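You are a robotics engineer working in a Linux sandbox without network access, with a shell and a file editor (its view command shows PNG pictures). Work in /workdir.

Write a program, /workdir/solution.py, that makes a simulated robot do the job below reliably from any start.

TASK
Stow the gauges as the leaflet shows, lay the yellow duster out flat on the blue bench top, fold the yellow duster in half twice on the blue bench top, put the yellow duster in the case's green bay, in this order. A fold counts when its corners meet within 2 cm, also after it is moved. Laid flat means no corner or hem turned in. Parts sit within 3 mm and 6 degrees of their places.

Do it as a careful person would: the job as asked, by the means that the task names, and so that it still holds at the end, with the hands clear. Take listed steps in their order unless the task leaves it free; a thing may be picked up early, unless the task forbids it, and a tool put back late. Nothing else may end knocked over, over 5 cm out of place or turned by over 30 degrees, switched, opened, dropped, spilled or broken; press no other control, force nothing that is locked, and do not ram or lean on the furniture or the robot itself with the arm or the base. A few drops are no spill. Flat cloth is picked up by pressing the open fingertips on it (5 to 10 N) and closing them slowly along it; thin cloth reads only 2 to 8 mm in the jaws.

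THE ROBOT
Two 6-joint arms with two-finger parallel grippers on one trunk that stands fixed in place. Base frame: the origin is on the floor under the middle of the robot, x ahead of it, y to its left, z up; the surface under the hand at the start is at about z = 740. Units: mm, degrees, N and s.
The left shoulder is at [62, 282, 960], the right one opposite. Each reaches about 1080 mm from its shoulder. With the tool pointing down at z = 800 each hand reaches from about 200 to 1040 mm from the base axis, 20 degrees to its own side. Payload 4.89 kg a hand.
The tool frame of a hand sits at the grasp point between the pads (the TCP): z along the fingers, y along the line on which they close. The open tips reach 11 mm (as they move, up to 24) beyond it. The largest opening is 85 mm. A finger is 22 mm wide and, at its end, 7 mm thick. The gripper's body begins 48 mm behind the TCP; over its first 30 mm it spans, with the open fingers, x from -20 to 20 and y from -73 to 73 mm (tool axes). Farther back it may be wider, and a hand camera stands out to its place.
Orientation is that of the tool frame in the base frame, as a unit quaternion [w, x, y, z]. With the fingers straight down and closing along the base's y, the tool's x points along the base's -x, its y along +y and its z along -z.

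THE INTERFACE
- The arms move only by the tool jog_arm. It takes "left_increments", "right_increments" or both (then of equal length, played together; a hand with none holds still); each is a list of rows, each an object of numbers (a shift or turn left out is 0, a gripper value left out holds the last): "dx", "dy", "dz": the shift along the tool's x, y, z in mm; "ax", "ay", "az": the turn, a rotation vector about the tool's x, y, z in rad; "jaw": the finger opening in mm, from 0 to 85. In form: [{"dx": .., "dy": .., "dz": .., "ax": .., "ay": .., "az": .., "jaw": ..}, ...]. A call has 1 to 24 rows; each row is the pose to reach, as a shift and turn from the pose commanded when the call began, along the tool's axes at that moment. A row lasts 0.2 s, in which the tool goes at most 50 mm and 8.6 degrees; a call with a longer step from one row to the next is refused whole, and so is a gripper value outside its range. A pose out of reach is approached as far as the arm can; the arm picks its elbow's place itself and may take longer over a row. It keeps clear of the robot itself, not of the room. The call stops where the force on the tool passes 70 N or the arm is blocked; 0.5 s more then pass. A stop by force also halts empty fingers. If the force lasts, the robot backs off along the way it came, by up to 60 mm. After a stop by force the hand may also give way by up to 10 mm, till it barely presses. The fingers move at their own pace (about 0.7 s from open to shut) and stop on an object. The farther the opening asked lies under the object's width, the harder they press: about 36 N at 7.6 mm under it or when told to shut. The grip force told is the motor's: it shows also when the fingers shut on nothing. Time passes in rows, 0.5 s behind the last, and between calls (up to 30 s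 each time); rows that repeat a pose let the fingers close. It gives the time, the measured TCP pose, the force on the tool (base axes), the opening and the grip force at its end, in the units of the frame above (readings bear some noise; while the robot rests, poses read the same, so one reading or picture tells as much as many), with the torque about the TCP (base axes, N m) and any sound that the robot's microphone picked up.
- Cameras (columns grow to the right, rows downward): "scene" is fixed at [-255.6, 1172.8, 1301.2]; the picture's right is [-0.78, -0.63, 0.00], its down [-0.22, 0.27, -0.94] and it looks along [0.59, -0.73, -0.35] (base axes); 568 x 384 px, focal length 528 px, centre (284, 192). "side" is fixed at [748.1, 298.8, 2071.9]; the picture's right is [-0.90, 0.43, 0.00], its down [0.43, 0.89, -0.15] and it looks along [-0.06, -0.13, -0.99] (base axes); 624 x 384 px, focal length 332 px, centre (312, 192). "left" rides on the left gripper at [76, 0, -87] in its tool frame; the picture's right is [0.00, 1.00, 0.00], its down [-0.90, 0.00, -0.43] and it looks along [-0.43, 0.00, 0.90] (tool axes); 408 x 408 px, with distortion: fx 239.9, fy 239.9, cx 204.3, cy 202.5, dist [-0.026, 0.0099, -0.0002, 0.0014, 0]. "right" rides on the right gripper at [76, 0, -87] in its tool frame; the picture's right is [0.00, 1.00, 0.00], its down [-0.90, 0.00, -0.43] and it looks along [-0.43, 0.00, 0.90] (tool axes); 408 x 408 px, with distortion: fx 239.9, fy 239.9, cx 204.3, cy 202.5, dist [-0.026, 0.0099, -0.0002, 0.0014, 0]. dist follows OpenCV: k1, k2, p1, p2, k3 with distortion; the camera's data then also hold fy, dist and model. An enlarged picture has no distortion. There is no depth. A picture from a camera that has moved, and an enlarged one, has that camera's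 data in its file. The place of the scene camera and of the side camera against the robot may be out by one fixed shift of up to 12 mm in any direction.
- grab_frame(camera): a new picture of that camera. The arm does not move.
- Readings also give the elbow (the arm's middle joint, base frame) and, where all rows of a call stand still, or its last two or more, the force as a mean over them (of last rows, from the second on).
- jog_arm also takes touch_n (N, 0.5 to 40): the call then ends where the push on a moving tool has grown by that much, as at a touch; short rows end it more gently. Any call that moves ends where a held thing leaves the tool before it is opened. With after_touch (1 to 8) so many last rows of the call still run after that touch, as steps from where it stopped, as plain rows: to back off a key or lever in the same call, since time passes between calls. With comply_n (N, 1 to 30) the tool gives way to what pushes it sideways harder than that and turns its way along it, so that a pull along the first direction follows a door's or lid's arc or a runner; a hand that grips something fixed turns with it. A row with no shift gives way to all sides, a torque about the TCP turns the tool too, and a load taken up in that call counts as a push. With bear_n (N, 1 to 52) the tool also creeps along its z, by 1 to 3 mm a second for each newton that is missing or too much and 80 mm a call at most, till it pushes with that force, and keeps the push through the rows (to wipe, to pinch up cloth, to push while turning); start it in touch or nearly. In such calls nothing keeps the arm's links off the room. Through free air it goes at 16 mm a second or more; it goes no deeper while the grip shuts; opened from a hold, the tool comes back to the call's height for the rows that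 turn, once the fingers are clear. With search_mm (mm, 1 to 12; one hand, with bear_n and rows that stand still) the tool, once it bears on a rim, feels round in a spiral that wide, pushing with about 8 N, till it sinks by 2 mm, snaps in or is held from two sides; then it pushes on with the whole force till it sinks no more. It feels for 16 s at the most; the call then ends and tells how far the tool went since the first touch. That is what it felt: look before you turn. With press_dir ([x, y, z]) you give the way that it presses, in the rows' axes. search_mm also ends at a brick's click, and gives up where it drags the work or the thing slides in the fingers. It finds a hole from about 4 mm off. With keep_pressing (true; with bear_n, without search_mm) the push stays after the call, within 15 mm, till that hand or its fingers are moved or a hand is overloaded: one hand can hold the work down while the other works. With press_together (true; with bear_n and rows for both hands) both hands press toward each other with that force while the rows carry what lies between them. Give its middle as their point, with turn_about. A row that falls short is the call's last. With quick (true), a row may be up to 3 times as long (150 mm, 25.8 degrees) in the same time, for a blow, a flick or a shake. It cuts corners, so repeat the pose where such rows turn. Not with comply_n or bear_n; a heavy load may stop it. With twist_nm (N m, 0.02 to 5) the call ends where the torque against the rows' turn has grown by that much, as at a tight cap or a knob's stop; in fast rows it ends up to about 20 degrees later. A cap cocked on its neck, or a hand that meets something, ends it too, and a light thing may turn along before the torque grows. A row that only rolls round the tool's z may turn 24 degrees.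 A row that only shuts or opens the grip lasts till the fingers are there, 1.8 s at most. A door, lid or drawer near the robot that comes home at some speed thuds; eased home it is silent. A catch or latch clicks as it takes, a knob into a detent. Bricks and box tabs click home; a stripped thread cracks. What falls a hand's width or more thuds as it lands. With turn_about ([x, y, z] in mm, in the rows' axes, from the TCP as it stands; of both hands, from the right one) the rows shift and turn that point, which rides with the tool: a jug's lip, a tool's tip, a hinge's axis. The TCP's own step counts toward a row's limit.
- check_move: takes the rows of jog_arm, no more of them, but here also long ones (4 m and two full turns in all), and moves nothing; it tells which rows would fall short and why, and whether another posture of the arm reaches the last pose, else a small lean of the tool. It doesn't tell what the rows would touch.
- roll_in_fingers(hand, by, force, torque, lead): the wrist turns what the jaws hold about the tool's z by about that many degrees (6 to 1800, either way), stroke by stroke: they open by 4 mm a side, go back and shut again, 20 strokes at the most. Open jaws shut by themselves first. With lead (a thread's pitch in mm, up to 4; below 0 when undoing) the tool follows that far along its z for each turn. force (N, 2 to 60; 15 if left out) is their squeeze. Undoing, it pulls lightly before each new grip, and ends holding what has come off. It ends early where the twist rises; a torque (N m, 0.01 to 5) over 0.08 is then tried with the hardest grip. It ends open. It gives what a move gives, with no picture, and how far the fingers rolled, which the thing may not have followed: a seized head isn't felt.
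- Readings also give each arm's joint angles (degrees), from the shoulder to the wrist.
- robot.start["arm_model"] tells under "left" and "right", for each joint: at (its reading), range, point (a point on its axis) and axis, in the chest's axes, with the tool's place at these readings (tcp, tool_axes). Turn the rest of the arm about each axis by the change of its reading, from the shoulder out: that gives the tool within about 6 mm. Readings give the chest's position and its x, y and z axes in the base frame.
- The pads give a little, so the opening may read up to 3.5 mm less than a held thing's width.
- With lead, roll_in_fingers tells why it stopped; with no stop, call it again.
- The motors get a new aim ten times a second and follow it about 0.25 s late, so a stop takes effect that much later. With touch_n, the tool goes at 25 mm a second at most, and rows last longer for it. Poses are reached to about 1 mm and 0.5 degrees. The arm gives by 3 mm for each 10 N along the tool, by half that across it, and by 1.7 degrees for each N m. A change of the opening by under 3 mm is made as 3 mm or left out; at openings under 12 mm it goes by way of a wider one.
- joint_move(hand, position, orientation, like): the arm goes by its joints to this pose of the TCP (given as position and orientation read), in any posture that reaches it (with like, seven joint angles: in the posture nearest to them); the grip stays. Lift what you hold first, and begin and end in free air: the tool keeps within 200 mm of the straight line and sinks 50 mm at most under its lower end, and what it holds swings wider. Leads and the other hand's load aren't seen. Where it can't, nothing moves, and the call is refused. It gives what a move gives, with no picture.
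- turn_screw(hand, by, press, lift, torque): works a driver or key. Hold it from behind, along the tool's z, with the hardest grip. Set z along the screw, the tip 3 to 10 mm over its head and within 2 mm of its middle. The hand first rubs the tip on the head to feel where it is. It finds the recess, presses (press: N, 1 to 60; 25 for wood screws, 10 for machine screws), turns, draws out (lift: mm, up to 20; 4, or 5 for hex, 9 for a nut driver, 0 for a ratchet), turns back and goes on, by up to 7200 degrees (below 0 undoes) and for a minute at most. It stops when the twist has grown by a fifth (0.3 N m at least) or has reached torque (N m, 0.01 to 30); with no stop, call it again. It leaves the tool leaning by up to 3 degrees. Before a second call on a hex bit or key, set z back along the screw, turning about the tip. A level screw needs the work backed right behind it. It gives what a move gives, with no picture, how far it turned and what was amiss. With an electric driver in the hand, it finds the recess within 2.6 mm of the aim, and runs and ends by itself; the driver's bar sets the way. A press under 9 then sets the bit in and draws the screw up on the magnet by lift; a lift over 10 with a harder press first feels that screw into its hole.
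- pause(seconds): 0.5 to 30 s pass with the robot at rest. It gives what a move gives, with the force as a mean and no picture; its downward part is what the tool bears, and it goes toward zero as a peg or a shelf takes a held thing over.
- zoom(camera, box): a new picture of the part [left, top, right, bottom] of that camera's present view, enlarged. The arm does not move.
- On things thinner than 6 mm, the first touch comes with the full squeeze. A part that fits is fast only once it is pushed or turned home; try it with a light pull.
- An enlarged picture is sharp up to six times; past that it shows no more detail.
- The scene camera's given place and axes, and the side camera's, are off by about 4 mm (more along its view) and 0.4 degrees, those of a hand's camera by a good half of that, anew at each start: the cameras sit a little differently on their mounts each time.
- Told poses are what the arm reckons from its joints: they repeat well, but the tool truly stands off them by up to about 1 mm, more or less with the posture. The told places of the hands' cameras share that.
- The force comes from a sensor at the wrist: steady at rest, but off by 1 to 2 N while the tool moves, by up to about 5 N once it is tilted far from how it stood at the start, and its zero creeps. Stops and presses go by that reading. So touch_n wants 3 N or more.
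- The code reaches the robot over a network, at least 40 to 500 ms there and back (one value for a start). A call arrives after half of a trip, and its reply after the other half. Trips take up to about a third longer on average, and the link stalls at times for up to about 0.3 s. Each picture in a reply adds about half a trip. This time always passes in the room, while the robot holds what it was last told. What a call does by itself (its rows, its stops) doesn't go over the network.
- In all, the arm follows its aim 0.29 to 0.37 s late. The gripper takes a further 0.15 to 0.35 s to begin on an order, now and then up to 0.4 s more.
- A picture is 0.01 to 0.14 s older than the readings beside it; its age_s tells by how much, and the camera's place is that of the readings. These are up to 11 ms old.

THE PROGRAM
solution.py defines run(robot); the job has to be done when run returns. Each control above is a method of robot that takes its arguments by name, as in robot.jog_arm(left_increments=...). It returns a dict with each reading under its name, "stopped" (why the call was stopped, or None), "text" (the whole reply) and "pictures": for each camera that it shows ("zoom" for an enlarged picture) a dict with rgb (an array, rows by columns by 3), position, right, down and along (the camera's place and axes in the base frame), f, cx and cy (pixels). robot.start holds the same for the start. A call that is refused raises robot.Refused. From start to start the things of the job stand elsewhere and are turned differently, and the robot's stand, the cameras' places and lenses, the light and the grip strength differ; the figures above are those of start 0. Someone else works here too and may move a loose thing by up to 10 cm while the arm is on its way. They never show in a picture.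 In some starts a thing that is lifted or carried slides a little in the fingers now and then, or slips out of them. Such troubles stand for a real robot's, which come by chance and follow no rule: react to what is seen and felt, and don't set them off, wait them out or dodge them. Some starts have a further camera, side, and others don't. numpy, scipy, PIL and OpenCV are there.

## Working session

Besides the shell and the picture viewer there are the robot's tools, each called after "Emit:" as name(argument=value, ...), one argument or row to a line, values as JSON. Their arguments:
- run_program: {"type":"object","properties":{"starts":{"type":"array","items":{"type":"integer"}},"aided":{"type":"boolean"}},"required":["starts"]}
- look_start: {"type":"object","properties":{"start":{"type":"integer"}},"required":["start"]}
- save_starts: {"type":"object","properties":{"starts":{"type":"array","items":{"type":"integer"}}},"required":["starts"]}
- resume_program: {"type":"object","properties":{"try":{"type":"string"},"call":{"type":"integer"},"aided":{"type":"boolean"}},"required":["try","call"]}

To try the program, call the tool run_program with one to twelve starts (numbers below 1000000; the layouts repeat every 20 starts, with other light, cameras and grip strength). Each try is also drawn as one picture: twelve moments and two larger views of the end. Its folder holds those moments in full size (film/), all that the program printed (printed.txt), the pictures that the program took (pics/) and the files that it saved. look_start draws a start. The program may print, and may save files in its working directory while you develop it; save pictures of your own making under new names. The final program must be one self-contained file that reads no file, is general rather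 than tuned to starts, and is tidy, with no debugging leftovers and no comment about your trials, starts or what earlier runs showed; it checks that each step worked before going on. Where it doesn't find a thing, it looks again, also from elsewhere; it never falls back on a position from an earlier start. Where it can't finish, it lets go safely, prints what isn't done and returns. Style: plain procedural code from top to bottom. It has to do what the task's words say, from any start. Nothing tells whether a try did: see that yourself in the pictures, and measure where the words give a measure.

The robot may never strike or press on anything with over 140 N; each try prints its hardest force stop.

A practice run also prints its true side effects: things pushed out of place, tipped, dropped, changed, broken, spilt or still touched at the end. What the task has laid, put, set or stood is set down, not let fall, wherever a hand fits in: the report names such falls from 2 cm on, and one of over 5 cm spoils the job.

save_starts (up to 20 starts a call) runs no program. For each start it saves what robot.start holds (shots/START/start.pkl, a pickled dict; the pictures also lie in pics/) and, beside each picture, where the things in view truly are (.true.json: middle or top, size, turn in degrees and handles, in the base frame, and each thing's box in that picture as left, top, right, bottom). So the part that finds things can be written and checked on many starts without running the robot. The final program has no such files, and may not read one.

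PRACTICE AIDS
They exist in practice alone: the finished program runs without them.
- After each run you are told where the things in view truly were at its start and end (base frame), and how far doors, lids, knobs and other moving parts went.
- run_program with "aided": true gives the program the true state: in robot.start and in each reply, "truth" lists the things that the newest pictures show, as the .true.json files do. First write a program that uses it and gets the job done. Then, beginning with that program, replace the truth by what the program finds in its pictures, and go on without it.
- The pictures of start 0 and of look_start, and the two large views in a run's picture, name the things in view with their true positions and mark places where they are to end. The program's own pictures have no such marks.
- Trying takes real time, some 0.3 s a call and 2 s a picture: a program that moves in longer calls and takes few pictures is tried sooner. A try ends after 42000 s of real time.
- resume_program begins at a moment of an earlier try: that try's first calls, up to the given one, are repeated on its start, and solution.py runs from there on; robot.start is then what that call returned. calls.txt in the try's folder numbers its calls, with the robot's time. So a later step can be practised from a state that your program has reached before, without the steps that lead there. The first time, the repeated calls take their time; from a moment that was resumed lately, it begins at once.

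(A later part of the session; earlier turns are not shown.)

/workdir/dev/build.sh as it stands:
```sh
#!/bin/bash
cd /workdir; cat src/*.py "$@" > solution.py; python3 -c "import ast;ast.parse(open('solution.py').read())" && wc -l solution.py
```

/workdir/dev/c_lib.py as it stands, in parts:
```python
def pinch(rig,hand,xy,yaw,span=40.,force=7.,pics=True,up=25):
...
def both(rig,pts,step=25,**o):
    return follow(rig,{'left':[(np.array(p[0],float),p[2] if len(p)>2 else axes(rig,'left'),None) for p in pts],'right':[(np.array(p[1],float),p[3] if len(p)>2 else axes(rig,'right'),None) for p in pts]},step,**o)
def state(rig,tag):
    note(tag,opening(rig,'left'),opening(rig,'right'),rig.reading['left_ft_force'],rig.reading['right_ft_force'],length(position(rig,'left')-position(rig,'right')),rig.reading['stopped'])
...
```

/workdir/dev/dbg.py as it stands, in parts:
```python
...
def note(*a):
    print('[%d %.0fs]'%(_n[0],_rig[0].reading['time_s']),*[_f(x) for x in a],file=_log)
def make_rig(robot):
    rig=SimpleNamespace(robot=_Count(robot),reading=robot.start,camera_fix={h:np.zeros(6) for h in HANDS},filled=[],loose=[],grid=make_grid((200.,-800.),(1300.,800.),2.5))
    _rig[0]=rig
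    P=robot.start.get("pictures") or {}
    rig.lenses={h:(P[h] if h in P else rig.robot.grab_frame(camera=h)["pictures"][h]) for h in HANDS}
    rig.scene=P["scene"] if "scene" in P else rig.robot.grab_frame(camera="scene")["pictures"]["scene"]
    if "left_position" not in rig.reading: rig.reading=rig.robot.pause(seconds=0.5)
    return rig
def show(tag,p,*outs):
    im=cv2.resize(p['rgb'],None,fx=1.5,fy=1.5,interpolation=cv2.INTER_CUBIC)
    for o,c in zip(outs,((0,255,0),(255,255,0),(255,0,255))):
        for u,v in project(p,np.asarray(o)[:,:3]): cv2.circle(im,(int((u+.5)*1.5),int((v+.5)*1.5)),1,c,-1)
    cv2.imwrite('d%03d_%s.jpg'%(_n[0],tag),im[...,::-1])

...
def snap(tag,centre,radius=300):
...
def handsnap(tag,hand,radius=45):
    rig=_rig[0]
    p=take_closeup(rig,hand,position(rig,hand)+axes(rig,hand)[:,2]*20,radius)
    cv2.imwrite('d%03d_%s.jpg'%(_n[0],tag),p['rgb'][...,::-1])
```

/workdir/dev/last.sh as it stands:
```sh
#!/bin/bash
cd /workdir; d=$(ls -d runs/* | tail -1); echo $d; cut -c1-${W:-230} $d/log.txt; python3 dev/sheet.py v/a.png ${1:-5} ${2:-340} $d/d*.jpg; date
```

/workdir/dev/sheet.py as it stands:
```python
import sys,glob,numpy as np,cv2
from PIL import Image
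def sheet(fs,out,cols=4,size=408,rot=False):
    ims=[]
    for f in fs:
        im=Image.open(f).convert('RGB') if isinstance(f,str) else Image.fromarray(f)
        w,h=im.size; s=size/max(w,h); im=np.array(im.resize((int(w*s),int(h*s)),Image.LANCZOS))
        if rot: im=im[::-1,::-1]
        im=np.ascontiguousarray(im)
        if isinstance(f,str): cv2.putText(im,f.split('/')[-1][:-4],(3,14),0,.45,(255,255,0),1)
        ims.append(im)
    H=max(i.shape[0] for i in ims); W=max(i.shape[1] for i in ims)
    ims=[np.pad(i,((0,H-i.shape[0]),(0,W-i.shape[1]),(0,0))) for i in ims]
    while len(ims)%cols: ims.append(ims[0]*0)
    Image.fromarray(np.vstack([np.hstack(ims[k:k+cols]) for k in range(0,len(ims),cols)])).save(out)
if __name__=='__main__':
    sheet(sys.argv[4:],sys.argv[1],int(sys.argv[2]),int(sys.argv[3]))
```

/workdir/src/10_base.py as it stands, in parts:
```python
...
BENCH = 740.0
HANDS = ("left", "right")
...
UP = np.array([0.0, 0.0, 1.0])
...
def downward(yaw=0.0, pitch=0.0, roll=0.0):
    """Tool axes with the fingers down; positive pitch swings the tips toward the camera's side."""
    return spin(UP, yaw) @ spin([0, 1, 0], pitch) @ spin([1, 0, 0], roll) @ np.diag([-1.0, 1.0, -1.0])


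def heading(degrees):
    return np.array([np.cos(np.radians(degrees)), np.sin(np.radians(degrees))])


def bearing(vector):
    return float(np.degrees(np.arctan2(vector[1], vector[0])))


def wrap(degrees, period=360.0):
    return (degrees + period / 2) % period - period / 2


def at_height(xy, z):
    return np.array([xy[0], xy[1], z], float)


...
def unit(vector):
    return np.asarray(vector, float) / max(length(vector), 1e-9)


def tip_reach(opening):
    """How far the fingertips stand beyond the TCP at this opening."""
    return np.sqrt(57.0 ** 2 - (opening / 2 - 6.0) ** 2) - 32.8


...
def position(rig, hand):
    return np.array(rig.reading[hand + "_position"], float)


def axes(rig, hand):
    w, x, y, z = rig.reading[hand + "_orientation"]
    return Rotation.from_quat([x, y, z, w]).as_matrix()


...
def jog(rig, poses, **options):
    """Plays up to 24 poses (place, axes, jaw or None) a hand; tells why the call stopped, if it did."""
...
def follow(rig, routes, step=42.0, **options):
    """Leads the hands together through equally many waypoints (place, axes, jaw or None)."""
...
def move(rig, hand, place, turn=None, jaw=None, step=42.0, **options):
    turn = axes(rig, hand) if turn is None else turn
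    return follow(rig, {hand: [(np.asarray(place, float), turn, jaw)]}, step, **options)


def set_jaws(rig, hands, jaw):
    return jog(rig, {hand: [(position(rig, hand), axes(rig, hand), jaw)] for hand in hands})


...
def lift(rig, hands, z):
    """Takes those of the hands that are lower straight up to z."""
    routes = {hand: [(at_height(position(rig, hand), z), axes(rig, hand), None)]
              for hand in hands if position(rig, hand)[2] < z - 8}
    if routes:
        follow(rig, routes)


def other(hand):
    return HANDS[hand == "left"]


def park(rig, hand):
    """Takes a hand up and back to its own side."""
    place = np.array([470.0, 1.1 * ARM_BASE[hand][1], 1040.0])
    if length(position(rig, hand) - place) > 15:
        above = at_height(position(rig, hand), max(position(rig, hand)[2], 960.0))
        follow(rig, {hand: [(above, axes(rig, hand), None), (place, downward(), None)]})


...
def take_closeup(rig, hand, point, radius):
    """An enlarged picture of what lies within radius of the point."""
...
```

View /workdir/v/a.png

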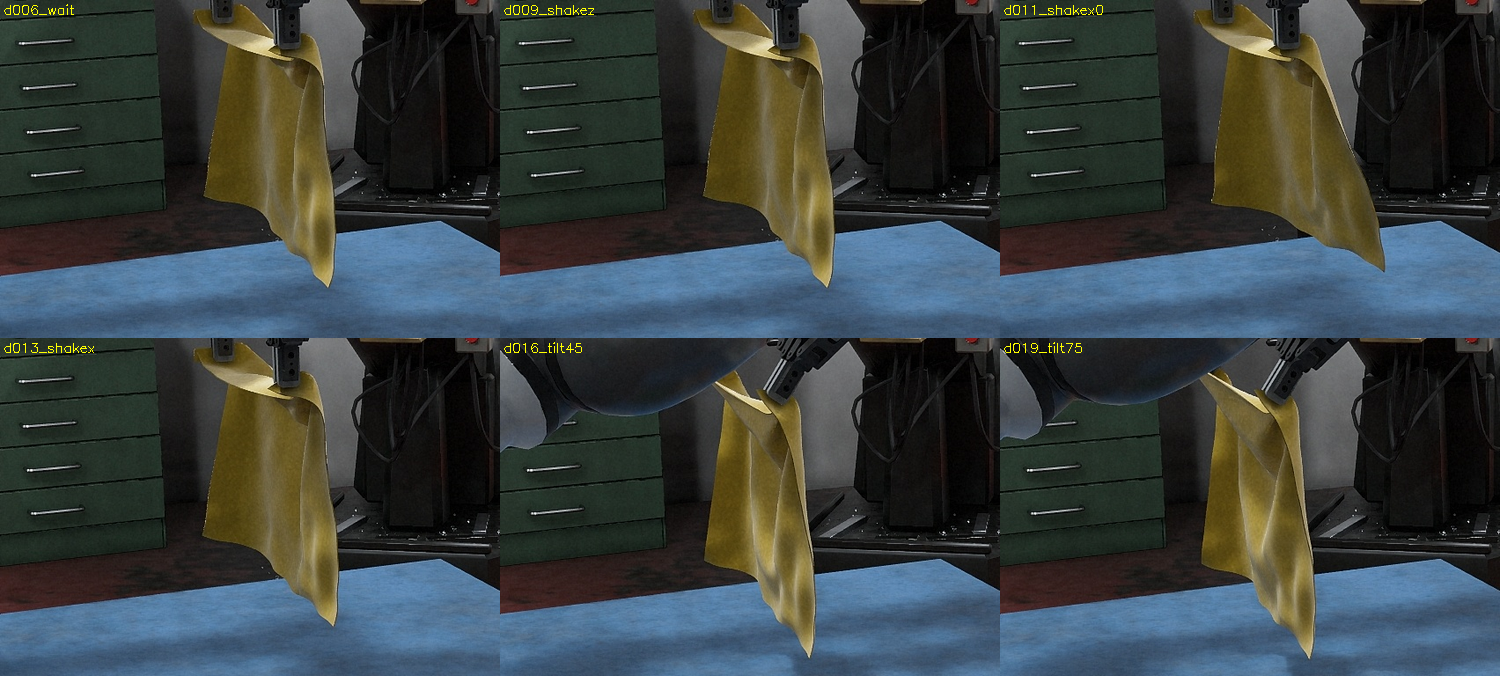

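```bash
cd /workdir && cat >> dev/c_lib.py <<'E'
def cross_pinch(rig,hand,c,e,inward,span=40.,**o):
    e=unit(e); n=np.array([-e[1],e[0]]); n*=np.sign(n@inward)
    pinch(rig,hand,c+15*e+(span/2+9)*n,bearing(e),span,**o)
E
cat > dev/c1.py <<'E'
def run(robot):
    rig=make_rig(robot)
    t=snap('start',(450,290,760))
    C=np.array(t['own_corners'])[:,:2]
    mid=np.array(t['centre'])[:2]
    cross_pinch(rig,'right',C[2],heading(178),mid-C[2])
    cross_pinch(rig,'left',C[3],heading(-90),mid-C[3])
    l,r=position(rig,'left'),position(rig,'right')
    L,R=downward(-90),downward(90)
    both(rig,[(at_height(l,900),at_height(r,900),axes(rig,'left'),axes(rig,'right')),((720,250,1070),(720,30,1070),L,R)],30)
    state(rig,'hang')
    both(rig,[((720,285,1070),(720,-5,1070))],1.5,touch_n=3.)
    state(rig,'stretch')
    snap('hang2',(700,140,950),220)
    yl,yr=position(rig,'left')[1]-3,position(rig,'right')[1]+3
    for path,tag in ((((720,1030),(660,990),(560,900)),'half'),(((480,820),(420,780),(390,767)),'laid')):
        both(rig,[((x,yl,z),(x,yr,z)) for x,z in path])
        state(rig,tag)
        snap(tag,(550,140,800),220)
    set_jaws(rig,HANDS,40)
    lift(rig,HANDS,900)
    snap('free',(520,140,760),200)
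E
dev/build.sh dev/dbg.py dev/c_lib.py dev/c1.py
```

```text
1027 solution.py
```

Emit:
resume_program(
  try="008_start42",
  call=207,
  aided=true,
)

```text
start 42: the program ran to its end; ended at 486 s after 29 calls; force stops 0; side effects: none; picture: runs/012_start42/film.png
truly, at the start (base frame, mm): small setting ring middle [357.0, -471.0, 748.0], turned 126.0 degrees; small master plug middle [652.0, -37.0, 762.0], turned -32.0 degrees; middle setting ring middle [677.0, -417.0, 748.0], turned -143.0 degrees; middle master plug middle [782.0, 44.0, 762.0], turned 101.0 degrees; large setting ring middle [460.0, -417.0, 748.0], turned -4.0 degrees; large master plug middle [658.0, 90.0, 762.0], turned -133.0 degrees; small vee block middle [746.0, -66.0, 755.0], turned -91.0 degrees; small vee block middle [555.0, -51.0, 755.0], turned 112.0 degrees; cylinder square middle [484.0, -98.0, 763.0], turned 71.0 degrees; yellow duster middle [455.0, 289.0, 756.0], its own corners [[487.0, 356.0, 741.0], [539.0, 242.0, 749.0], [470.0, 154.0, 741.0], [343.0, 365.0, 741.0]], 42% lying open; blue bench top top [650.0, -60.0, 740.0], turned -90.0 degrees; case's green bay top [443.0, -270.0, 750.0], turned -90.0 degrees; wooden case middle [515.0, -270.0, 757.0], turned -90.0 degrees
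truly, at the end (base frame, mm): small setting ring middle [564.0, -202.0, 770.0], turned 125.0 degrees; small master plug middle [659.0, -205.0, 772.0], turned -31.0 degrees; middle setting ring middle [563.0, -262.0, 770.0], turned -145.0 degrees; middle master plug middle [659.0, -266.0, 772.0], turned 102.0 degrees; large setting ring middle [563.0, -328.0, 770.0], turned -5.0 degrees; large master plug middle [659.0, -329.0, 772.0], turned -134.0 degrees; small vee block middle [613.0, -232.0, 765.0], turned 90.0 degrees; small vee block middle [613.0, -300.0, 765.0], turned -91.0 degrees; cylinder square middle [612.0, -345.0, 773.0], turned 69.0 degrees; yellow duster middle [477.0, 154.0, 743.0], its own corners [[581.0, 321.0, 747.0], [640.0, 43.0, 741.0], [387.0, -7.0, 741.0], [411.0, 251.0, 741.0]], 88% lying open; blue bench top top [650.0, -60.0, 740.0], turned -90.0 degrees; case's green bay top [440.0, -266.0, 750.0], turned -90.0 degrees; wooden case middle [511.0, -266.0, 757.0], turned -90.0 degrees
```

```bash
cd /workdir && dev/last.sh 5 360; tail -1 runs/012*/calls.txt
```

```text
runs/012_start42
[4 413s] TRUTH start {'centre': [455.0, 289.0, 756.0], 'top_z': 790.0, 'own_corners': [[487.0, 356.0, 741.0], [539.0, 242.0, 749.0], [470.0, 154.0, 741.0], [343.0, 365.0, 741.0]], 'lies_open': 0.42}
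[8 427s] touch right [456.3 183.6 764.1] 1.65 [0.8, -0.6, 2.5]
[10 438s] shut right [456.6 184.1 765.8] 2.4 [0.3, -0.6, 7.2] None
[11 440s] up right 2.4 [0.8, -0.8, 0.0]
[15 448s] touch left [372.2 350.1 764.1] 1.65 [0.2, -0.1, 2.1]
[17 459s] shut left [372.  350.  765.6] 1.9 [-1.1, -0.6, -1.2] None
[18 461s] up left 1.9 [-0.1, 0.1, 0.2]
[20 466s] hang 1.9 2.4 [-0.2, -0.1, 0.1] [1.2, -0.1, 0.0] 220.7 None
[21 472s] stretch 1.9 2.4 [-0.1, -1.8, -0.1] [1.0, 2.2, 0.3] 288.7 None
[22 472s] TRUTH hang2 {'centre': [726.0, 150.0, 961.0], 'top_z': 1063.0, 'own_corners': [[703.0, 292.0, 851.0], [740.0, 39.0, 812.0], [719.0, -12.0, 1039.0], [690.0, 261.0, 1005.0]], 'lies_open': 0.17}
[23 475s] half 1.9 2.4 [0.2, -0.4, 0.1] [1.3, 1.1, 0.0] 283.61 None
[24 475s] TRUTH half {'centre': [586.0, 152.0, 803.0], 'top_z': 892.0, 'own_corners': [[599.0, 277.0, 741.0], [702.0, 50.0, 741.0], [560.0, -11.0, 870.0], [551.0, 264.0, 823.0]], 'lies_open': 0.43}
[25 480s] laid 1.9 4.0 [0.1, -0.5, 0.4] [3.9, -0.7, 11.3] 282.74 None
[26 480s] TRUTH laid {'centre': [481.0, 155.0, 742.0], 'top_z': 759.0, 'own_corners': [[580.0, 323.0, 748.0], [644.0, 47.0, 741.0], [399.0, -12.0, 741.0], [417.0, 250.0, 741.0]], 'lies_open': 0.85}
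[29 485s] TRUTH free {'centre': [477.0, 154.0, 743.0], 'top_z': 761.0, 'own_corners': [[581.0, 321.0, 747.0], [640.0, 43.0, 741.0], [387.0, -7.0, 741.0], [411.0, 251.0, 741.0]], 'lies_open': 0.88}
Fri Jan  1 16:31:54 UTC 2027
236 485.7 s zoom
```

View /workdir/v/a.png

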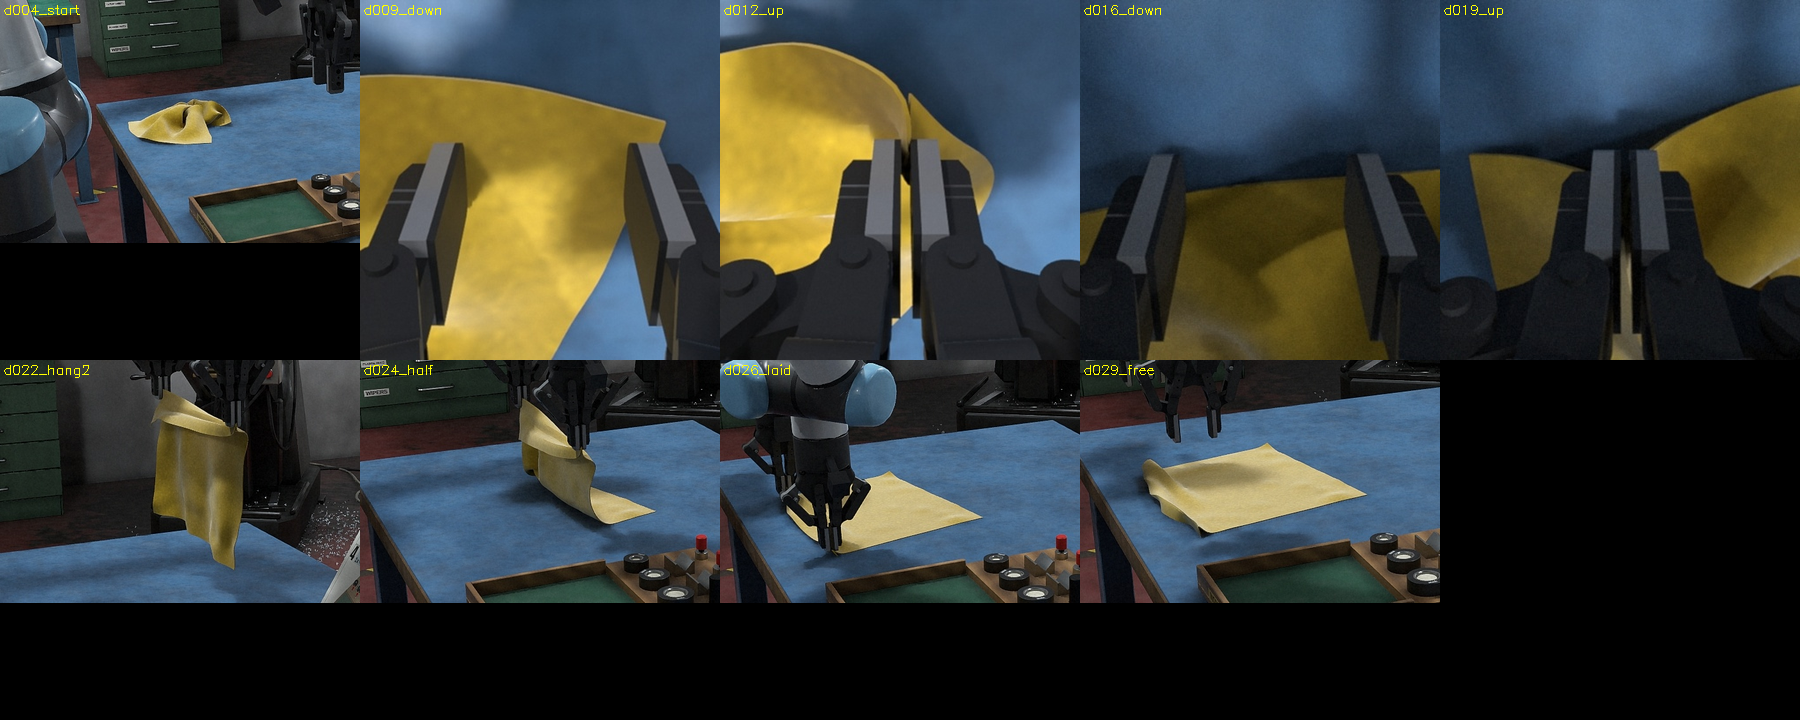

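```bash
cd /workdir && cat >> dev/c_lib.py <<'E'
def hem_pinch(rig,hand,c,e,inward,span=32.,deep=9.,**o):
    e=unit(e); n=np.array([-e[1],e[0]]); n*=np.sign(n@inward)
    pinch(rig,hand,c+(span/2+8)*e+deep*n,wrap(bearing(e)-90,180),span,**o)
def spread_release(rig,span,force=3.,hands=HANDS):
    P={h:position(rig,h) for h in hands}; A={h:axes(rig,h) for h in hands}
    out=unit((P['left']-P['right'])*[1,1,0])
    ws=[0,0,0]+list(np.arange(4,span+0.1,4))+[span]
    jog(rig,{h:[(P[h]+out*w/2*(1 if h=='left' else -1),A[h],w) for w in ws] for h in hands},bear_n=force)
    state(rig,'released'); note(position(rig,'left'),position(rig,'right'))
E
cat > dev/c1.py <<'E'
def run(robot):
    rig=make_rig(robot)
    t=snap('start',(500,150,760))
    C=np.array(t['own_corners'])[:,:2]
    mid=np.array(t['centre'])[:2]
    hem_pinch(rig,'right',C[1],C[0]-C[1],mid-C[1])
    hem_pinch(rig,'left',C[0],C[1]-C[0],mid-C[0])
    l,r=position(rig,'left'),position(rig,'right')
    D=downward(0,-25)
    both(rig,[(at_height(l,850),at_height(r,850),axes(rig,'left'),axes(rig,'right')),((430,240,1070),(430,40,1070),D,D)],30)
    state(rig,'hang')
    both(rig,[((430,265,1070),(430,15,1070))],1.5,touch_n=3.)
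    state(rig,'stretch')
    snap('hang2',(420,140,950),220)
    yl,yr=position(rig,'left')[1]-2,position(rig,'right')[1]+2
    for path,tag,R in ((((430,1040),(490,1000),(570,910)),'half',D),(((650,830),(700,790),(740,770)),'laid',downward())):
        both(rig,[((x,yl,z),(x,yr,z),R,R) for x,z in path])
        state(rig,tag)
        snap(tag,(550,140,800),220)
    spread_release(rig,32)
    lift(rig,HANDS,900)
    snap('free',(600,140,760),200)
E
dev/build.sh dev/dbg.py dev/c_lib.py dev/c1.py
```

```text
1036 solution.py
```

Emit:
resume_program(
  try="012_start42",
  call=236,
  aided=true,
)

```text
start 42: the program ran to its end; ended at 543 s after 28 calls; force stops 0; side effects: none; picture: runs/013_start42/film.png
truly, at the start (base frame, mm): small setting ring middle [357.0, -471.0, 748.0], turned 126.0 degrees; small master plug middle [652.0, -37.0, 762.0], turned -32.0 degrees; middle setting ring middle [677.0, -417.0, 748.0], turned -143.0 degrees; middle master plug middle [782.0, 44.0, 762.0], turned 101.0 degrees; large setting ring middle [460.0, -417.0, 748.0], turned -4.0 degrees; large master plug middle [658.0, 90.0, 762.0], turned -133.0 degrees; small vee block middle [746.0, -66.0, 755.0], turned -91.0 degrees; small vee block middle [555.0, -51.0, 755.0], turned 112.0 degrees; cylinder square middle [484.0, -98.0, 763.0], turned 71.0 degrees; yellow duster middle [455.0, 289.0, 756.0], its own corners [[487.0, 356.0, 741.0], [539.0, 242.0, 749.0], [470.0, 154.0, 741.0], [343.0, 365.0, 741.0]], 42% lying open; blue bench top top [650.0, -60.0, 740.0], turned -90.0 degrees; case's green bay top [443.0, -270.0, 750.0], turned -90.0 degrees; wooden case middle [515.0, -270.0, 757.0], turned -90.0 degrees
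truly, at the end (base frame, mm): small setting ring middle [564.0, -202.0, 770.0], turned 125.0 degrees; small master plug middle [659.0, -205.0, 772.0], turned -31.0 degrees; middle setting ring middle [563.0, -262.0, 770.0], turned -145.0 degrees; middle master plug middle [659.0, -266.0, 772.0], turned 102.0 degrees; large setting ring middle [563.0, -328.0, 770.0], turned -5.0 degrees; large master plug middle [659.0, -329.0, 772.0], turned -134.0 degrees; small vee block middle [613.0, -232.0, 765.0], turned 90.0 degrees; small vee block middle [613.0, -300.0, 765.0], turned -91.0 degrees; cylinder square middle [612.0, -345.0, 773.0], turned 69.0 degrees; yellow duster middle [594.0, 38.0, 750.0], its own corners [[640.0, -76.0, 741.0], [752.0, -2.0, 741.0], [485.0, -54.0, 741.0], [550.0, 92.0, 741.0]], 47% lying open; blue bench top top [650.0, -60.0, 740.0], turned -90.0 degrees; case's green bay top [440.0, -266.0, 750.0], turned -90.0 degrees; leaflet middle [903.0, -278.0, 873.0], turned -94.0 degrees; wooden case middle [511.0, -266.0, 757.0], turned -90.0 degrees
```

```bash
cd /workdir && dev/last.sh 5 360; tail -1 runs/013*/calls.txt
```

```text
runs/013_start42
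[4 486s] TRUTH start {'centre': [477.0, 154.0, 743.0], 'top_z': 761.0, 'own_corners': [[581.0, 321.0, 747.0], [640.0, 43.0, 741.0], [387.0, -7.0, 741.0], [411.0, 251.0, 741.0]], 'lies_open': 0.88}
[7 496s] touch right [626.1  65.2 764.8] 1.48 [1.1, 0.0, 2.1]
[9 505s] shut right [626.6  65.3 765.3] 1.9 [0.1, -0.5, 8.3] None
[10 507s] up right 1.9 [1.3, -0.2, -0.2]
[14 516s] touch left [577.5 295.7 765. ] 1.68 [-0.2, -0.2, 1.1]
[16 520s] shut left [577.7 295.3 765.5] 0.0 [-0.6, -0.6, 5.7] None
[17 521s] up left 0.0 [-0.2, 0.1, 0.0]
[19 526s] hang 0.0 1.9 [0.0, 0.4, -0.6] [1.9, 0.6, 1.2] 200.7 None
[20 530s] stretch 0.0 1.9 [0.0, 0.0, -0.1] [1.9, 0.7, 1.7] 248.9 None
[21 530s] TRUTH hang2 {'centre': [424.0, 28.0, 872.0], 'top_z': 1051.0, 'own_corners': [[413.0, -14.0, 801.0], [419.0, -4.0, 1022.0], [445.0, -33.0, 812.0], [439.0, 88.0, 744.0]], 'lies_open': 0.24}
[22 534s] half 0.0 1.9 [0.1, 0.2, -0.2] [1.9, 0.7, 1.8] 245.2 None
[23 534s] TRUTH half {'centre': [481.0, 40.0, 778.0], 'top_z': 892.0, 'own_corners': [[585.0, -37.0, 741.0], [561.0, 0.0, 858.0], [474.0, -18.0, 759.0], [439.0, 88.0, 742.0]], 'lies_open': 0.34}
[24 537s] laid 0.0 1.9 [0.0, -0.2, 0.4] [1.0, 0.0, 0.8] 244.9 None
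[25 537s] TRUTH laid {'centre': [594.0, 38.0, 750.0], 'top_z': 777.0, 'own_corners': [[640.0, -76.0, 741.0], [733.0, -5.0, 741.0], [485.0, -54.0, 741.0], [549.0, 92.0, 741.0]], 'lies_open': 0.47}
[26 541s] released 32.3 31.7 [-0.4, -1.9, 2.8] [1.3, 0.7, 2.6] 275.81 None
[26 541s] [740.4 277.4 763.3] [740.2   1.6 765.6]
[28 543s] TRUTH free {'centre': [594.0, 38.0, 750.0], 'top_z': 775.0, 'own_corners': [[640.0, -76.0, 741.0], [752.0, -2.0, 741.0], [485.0, -54.0, 741.0], [550.0, 92.0, 741.0]], 'lies_open': 0.47}
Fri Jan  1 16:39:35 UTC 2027
264 543.2 s zoom
```

View /workdir/v/a.png

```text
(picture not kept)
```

```bash
cd /workdir
cat >> dev/c_lib.py <<'E'
def pinch2(rig,A,B,inward,span=32.,deep=9.,force=7.,pitch=0.,pics=True,edge=9.):
    """A: left corner, B: right corner"""
    e=unit(A-B); n=np.array([-e[1],e[0]]); n*=np.sign(n@inward)
    turn=downward(bearing(e)-90,pitch)
    out={'left':e,'right':-e}
    tips={'left':A-(span/2+edge)*e+deep*n,'right':B+(span/2+edge)*e+deep*n}
    def P(h,z,s=0): return at_height(tips[h]-s*out[h],BENCH+z+11*abs(np.sin(np.radians(pitch))))-turn[:,2]*tip_reach(span)
    follow(rig,{h:[(P(h,80),turn,span),(P(h,12),turn,span)] for h in HANDS},30)
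    follow(rig,{h:[(P(h,3.5),turn,span)] for h in HANDS},5)
    jog(rig,{h:[(P(h,3),turn,span)]*2 for h in HANDS},bear_n=force,press_dir=list(map(float,turn.T@-UP)))
    state(rig,'pressed'); note(position(rig,'left'),position(rig,'right'))
    if pics:
        for h in HANDS: handsnap('down',h)
    Q={h:position(rig,h) for h in HANDS}
    jog(rig,{h:[(Q[h]-np.r_[out[h],0]*(span-w)/2,turn,w) for w in [span]+list(np.arange(span-4,-0.1,-4))+[0,0]] for h in HANDS},bear_n=force,press_dir=list(map(float,turn.T@-UP)))
    state(rig,'shut'); note(position(rig,'left'),position(rig,'right'),rig.reading['text'][:200])
    follow(rig,{h:[(position(rig,h)+20*UP,turn,None)] for h in HANDS},10)
    state(rig,'up')
    if pics:
        for h in HANDS: handsnap('up',h)
E
python3 - <<'E'
s=open('/workdir/dev/c1.py').read()
s=s.replace("""    hem_pinch(rig,'right',C[1],C[0]-C[1],mid-C[1])
    hem_pinch(rig,'left',C[0],C[1]-C[0],mid-C[0])
""","""    pinch2(rig,C[0],C[1],mid-C[1])
""").replace("((430,240,1070),(430,40,1070),D,D)","((430,235,1070),(430,45,1070),D,D)")
open('/workdir/dev/c1.py','w').write(s)
E
dev/build.sh dev/dbg.py dev/c_lib.py dev/c1.py
```

```text
1055 solution.py
```

Emit:
resume_program(
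  try="012_start42",
  call=236,
  aided=true,
)

```text
start 42: the program ran to its end; ended at 524 s after 23 calls; force stops 0; side effects: none; picture: runs/014_start42/film.png
truly, at the start (base frame, mm): small setting ring middle [357.0, -471.0, 748.0], turned 126.0 degrees; small master plug middle [652.0, -37.0, 762.0], turned -32.0 degrees; middle setting ring middle [677.0, -417.0, 748.0], turned -143.0 degrees; middle master plug middle [782.0, 44.0, 762.0], turned 101.0 degrees; large setting ring middle [460.0, -417.0, 748.0], turned -4.0 degrees; large master plug middle [658.0, 90.0, 762.0], turned -133.0 degrees; small vee block middle [746.0, -66.0, 755.0], turned -91.0 degrees; small vee block middle [555.0, -51.0, 755.0], turned 112.0 degrees; cylinder square middle [484.0, -98.0, 763.0], turned 71.0 degrees; yellow duster middle [455.0, 289.0, 756.0], its own corners [[487.0, 356.0, 741.0], [539.0, 242.0, 749.0], [470.0, 154.0, 741.0], [343.0, 365.0, 741.0]], 42% lying open; blue bench top top [650.0, -60.0, 740.0], turned -90.0 degrees; case's green bay top [443.0, -270.0, 750.0], turned -90.0 degrees; wooden case middle [515.0, -270.0, 757.0], turned -90.0 degrees
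truly, at the end (base frame, mm): small setting ring middle [564.0, -202.0, 770.0], turned 125.0 degrees; small master plug middle [659.0, -205.0, 772.0], turned -31.0 degrees; middle setting ring middle [563.0, -262.0, 770.0], turned -145.0 degrees; middle master plug middle [659.0, -266.0, 772.0], turned 102.0 degrees; large setting ring middle [563.0, -328.0, 770.0], turned -5.0 degrees; large master plug middle [659.0, -329.0, 772.0], turned -134.0 degrees; small vee block middle [613.0, -232.0, 765.0], turned 90.0 degrees; small vee block middle [613.0, -300.0, 765.0], turned -91.0 degrees; cylinder square middle [612.0, -345.0, 773.0], turned 69.0 degrees; yellow duster middle [615.0, 134.0, 741.0], its own corners [[759.0, 272.0, 741.0], [721.0, 18.0, 741.0], [472.0, -4.0, 741.0], [498.0, 258.0, 741.0]], 98% lying open; blue bench top top [650.0, -60.0, 740.0], turned -90.0 degrees; case's green bay top [440.0, -266.0, 750.0], turned -90.0 degrees; leaflet middle [903.0, -278.0, 873.0], turned -94.0 degrees; wooden case middle [511.0, -266.0, 757.0], turned -90.0 degrees
```

```bash
cd /workdir && dev/last.sh 5 340; tail -1 runs/014*/calls.txt
```

```text
runs/014_start42
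[4 486s] TRUTH start {'centre': [477.0, 154.0, 743.0], 'top_z': 761.0, 'own_corners': [[581.0, 321.0, 747.0], [640.0, 43.0, 741.0], [387.0, -7.0, 741.0], [411.0, 251.0, 741.0]], 'lies_open': 0.88}
[7 495s] pressed 32.3 32.0 [-1.8, 0.2, 9.9] [0.0, -1.0, 6.7] 233.23 None
[7 495s] [578.1 294.7 764.8] [626.3  66.5 764.7]
[10 500s] shut 1.6 1.6 [-0.6, 1.5, 7.8] [1.5, -1.9, 6.5] 202.54 None
[10 500s] [581.8 279.8 765.6] [623.5  81.6 765.4] time_s: 499.7
left_position: [581.8, 279.8, 765.6]
left_orientation: [0.003, -0.105, 0.995, 0.0]
left_ft_force: [-0.6, 1.5, 7.8]
left_mean force: [-0.52, 1.33, 7.43]
left_wrist_torque: [-0.01, 0.0, 0.
[11 501s] up 1.6 1.6 [-0.3, 0.2, -0.2] [0.9, -0.4, -0.5] 201.13 None
[14 506s] hang 1.6 1.6 [0.0, 0.2, -0.6] [1.9, 0.7, 1.4] 191.7 None
[15 511s] stretch 1.6 1.6 [-0.1, -1.8, -0.4] [1.9, 2.7, 1.2] 238.6 stopped in row 20 (left hand): the force on the tool changed by as much as 
[16 511s] TRUTH hang2 {'centre': [419.0, 132.0, 933.0], 'top_z': 1048.0, 'own_corners': [[459.0, 271.0, 1041.0], [425.0, 9.0, 1016.0], [391.0, -10.0, 804.0], [444.0, 259.0, 799.0]], 'lies_open': 0.18}
[17 514s] half 1.3 1.6 [0.1, 0.0, -0.6] [1.6, 0.7, 2.2] 234.6 None
[18 514s] TRUTH half {'centre': [534.0, 131.0, 794.0], 'top_z': 888.0, 'own_corners': [[600.0, 270.0, 882.0], [564.0, 10.0, 856.0], [439.0, -9.0, 741.0], [482.0, 253.0, 741.0]], 'lies_open': 0.53}
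[19 518s] laid 1.3 1.6 [-0.3, 0.0, 0.6] [1.0, -0.3, 0.0] 235.0 None
[20 518s] TRUTH laid {'centre': [616.0, 133.0, 742.0], 'top_z': 762.0, 'own_corners': [[746.0, 269.0, 741.0], [719.0, 19.0, 741.0], [471.0, -4.0, 741.0], [498.0, 258.0, 741.0]], 'lies_open': 0.95}
[21 522s] released 32.0 32.0 [0.1, -1.9, 2.5] [1.2, 1.8, 2.3] 266.6 None
[21 522s] [739.5 272.4 764.6] [739.5   5.8 765.6]
[23 524s] TRUTH free {'centre': [615.0, 134.0, 741.0], 'top_z': 757.0, 'own_corners': [[759.0, 272.0, 741.0], [721.0, 18.0, 741.0], [472.0, -4.0, 741.0], [498.0, 258.0, 741.0]], 'lies_open': 0.98}
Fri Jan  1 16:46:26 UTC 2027
259 524.0 s zoom
```

View /workdir/v/a.png

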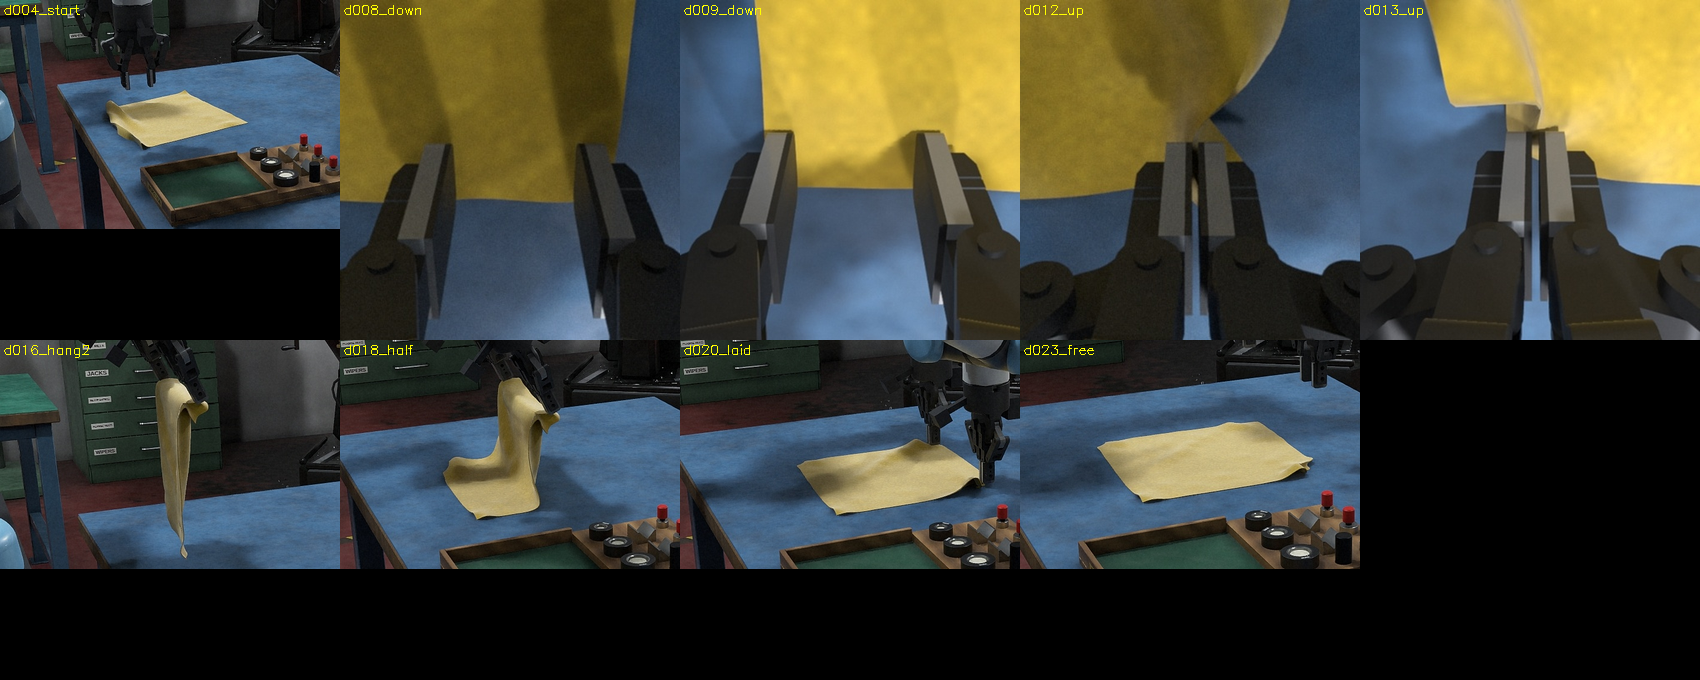

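```bash
cd /workdir && cat > dev/c1.py <<'E'
def run(robot):
    rig=make_rig(robot)
    t=snap('start',(600,130,740),180)
    C=np.array(t['own_corners'])[:,:2]
    mid=np.array(t['centre'])[:2]
    park(rig,'right')
    move(rig,'left',at_height(mid+[40,0],1080),downward(0,-15),85)
    p=take_closeup(rig,'left',at_height(mid,740),190); show('top',p,np.array(t['own_corners']))
    for c in t['own_corners']:
        c=np.array(c)
        move(rig,'left',at_height(c[:2],840),downward(),85)
        p=take_closeup(rig,'left',c,55); show('corner',p,[c])
E
dev/build.sh dev/dbg.py dev/c_lib.py dev/c1.py
```

```text
1046 solution.py
```

Emit:
resume_program(
  try="014_start42",
  call=259,
  aided=true,
)

```text
start 42: the program ran to its end; ended at 546 s after 15 calls; force stops 0; side effects: none; picture: runs/015_start42/film.png
truly, at the start (base frame, mm): small setting ring middle [357.0, -471.0, 748.0], turned 126.0 degrees; small master plug middle [652.0, -37.0, 762.0], turned -32.0 degrees; middle setting ring middle [677.0, -417.0, 748.0], turned -143.0 degrees; middle master plug middle [782.0, 44.0, 762.0], turned 101.0 degrees; large setting ring middle [460.0, -417.0, 748.0], turned -4.0 degrees; large master plug middle [658.0, 90.0, 762.0], turned -133.0 degrees; small vee block middle [746.0, -66.0, 755.0], turned -91.0 degrees; small vee block middle [555.0, -51.0, 755.0], turned 112.0 degrees; cylinder square middle [484.0, -98.0, 763.0], turned 71.0 degrees; yellow duster middle [455.0, 289.0, 756.0], its own corners [[487.0, 356.0, 741.0], [539.0, 242.0, 749.0], [470.0, 154.0, 741.0], [343.0, 365.0, 741.0]], 42% lying open; blue bench top top [650.0, -60.0, 740.0], turned -90.0 degrees; case's green bay top [443.0, -270.0, 750.0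], turned -90.0 degrees; wooden case middle [515.0, -270.0, 757.0], turned -90.0 degrees
truly, at the end (base frame, mm): small setting ring middle [564.0, -202.0, 770.0], turned 125.0 degrees; small master plug middle [659.0, -205.0, 772.0], turned -31.0 degrees; middle setting ring middle [563.0, -262.0, 770.0], turned -145.0 degrees; middle master plug middle [659.0, -266.0, 772.0], turned 102.0 degrees; large setting ring middle [563.0, -328.0, 770.0], turned -5.0 degrees; large master plug middle [659.0, -329.0, 772.0], turned -134.0 degrees; small vee block middle [613.0, -232.0, 765.0], turned 90.0 degrees; small vee block middle [613.0, -300.0, 765.0], turned -91.0 degrees; cylinder square middle [612.0, -345.0, 773.0], turned 69.0 degrees; yellow duster middle [615.0, 134.0, 741.0], its own corners [[759.0, 272.0, 741.0], [721.0, 18.0, 741.0], [472.0, -4.0, 741.0], [498.0, 258.0, 741.0]], 98% lying open; blue bench top top [650.0, -60.0, 740.0], turned -90.0 degrees; case's green bay top [440.0, -266.0, 750.0], turned -90.0 degrees; wooden case middle [511.0, -266.0, 757.0], turned -90.0 degrees
```

```bash
cd /workdir && dev/last.sh 3 520; grep -h -i -c leaflet runs/008_start42/*.txt; ls runs/008_start42 | grep -v '^d0\|^d1\|^d2'
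```

```text
runs/015_start42
[4 524s] TRUTH start {'centre': [615.0, 134.0, 741.0], 'top_z': 757.0, 'own_corners': [[759.0, 272.0, 741.0], [721.0, 18.0, 741.0], [472.0, -4.0, 741.0], [498.0, 258.0, 741.0]], 'lies_open': 0.98}
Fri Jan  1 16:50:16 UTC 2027
0
0
0
calls.txt
film
film.png
log.txt
pics
printed.txt
solution.py
```

View /workdir/v/a.png

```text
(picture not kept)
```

```bash
cd /workdir
cat >> dev/c_lib.py <<'E'
def unpinch(rig,hand,span,force=4.,shift=np.zeros(3)):
    p,R=position(rig,hand),axes(rig,hand)
    ws=[0,0,0]+list(np.arange(4,span+0.1,4))+[span]
    jog(rig,{hand:[(p+shift*w/span,R,w) for w in ws]},bear_n=force)
    note('unpinched',position(rig,hand),rig.reading[hand+'_ft_force'])
    lift(rig,[hand],830)
def look(rig,hand,c,tag='corner',r=70):
    move(rig,hand,at_height(np.array(c[:2])+[10,0],850),downward(),85)
    p=take_closeup(rig,hand,at_height(c,741),r); show(tag,p)
E
cat > dev/c1.py <<'E'
def run(robot):
    rig=make_rig(robot)
    t=snap('start',(600,130,740),180)
    C=np.array(t['own_corners'])[:,:2]
    mid=np.array(t['centre'])[:2]
    for k,hand in ((3,'left'),(1,'right')):
        park(rig,other(hand))
        b=unit(mid-C[k]); xy=C[k]+50*b
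        pinch(rig,hand,xy,wrap(bearing(b)-90,180),52.,up=25)
        move(rig,hand,at_height(xy,865),step=20)
        snap('lifted',at_height(xy,800),80)
        move(rig,hand,at_height(xy-30*b,830),step=20)
        move(rig,hand,at_height(xy,770),step=15)
        unpinch(rig,hand,52,shift=-np.r_[b,0]*26)
        look(rig,hand,C[k])
    snap('end',(600,130,740),180)
E
dev/build.sh dev/dbg.py dev/c_lib.py dev/c1.py
```

```text
1059 solution.py
```

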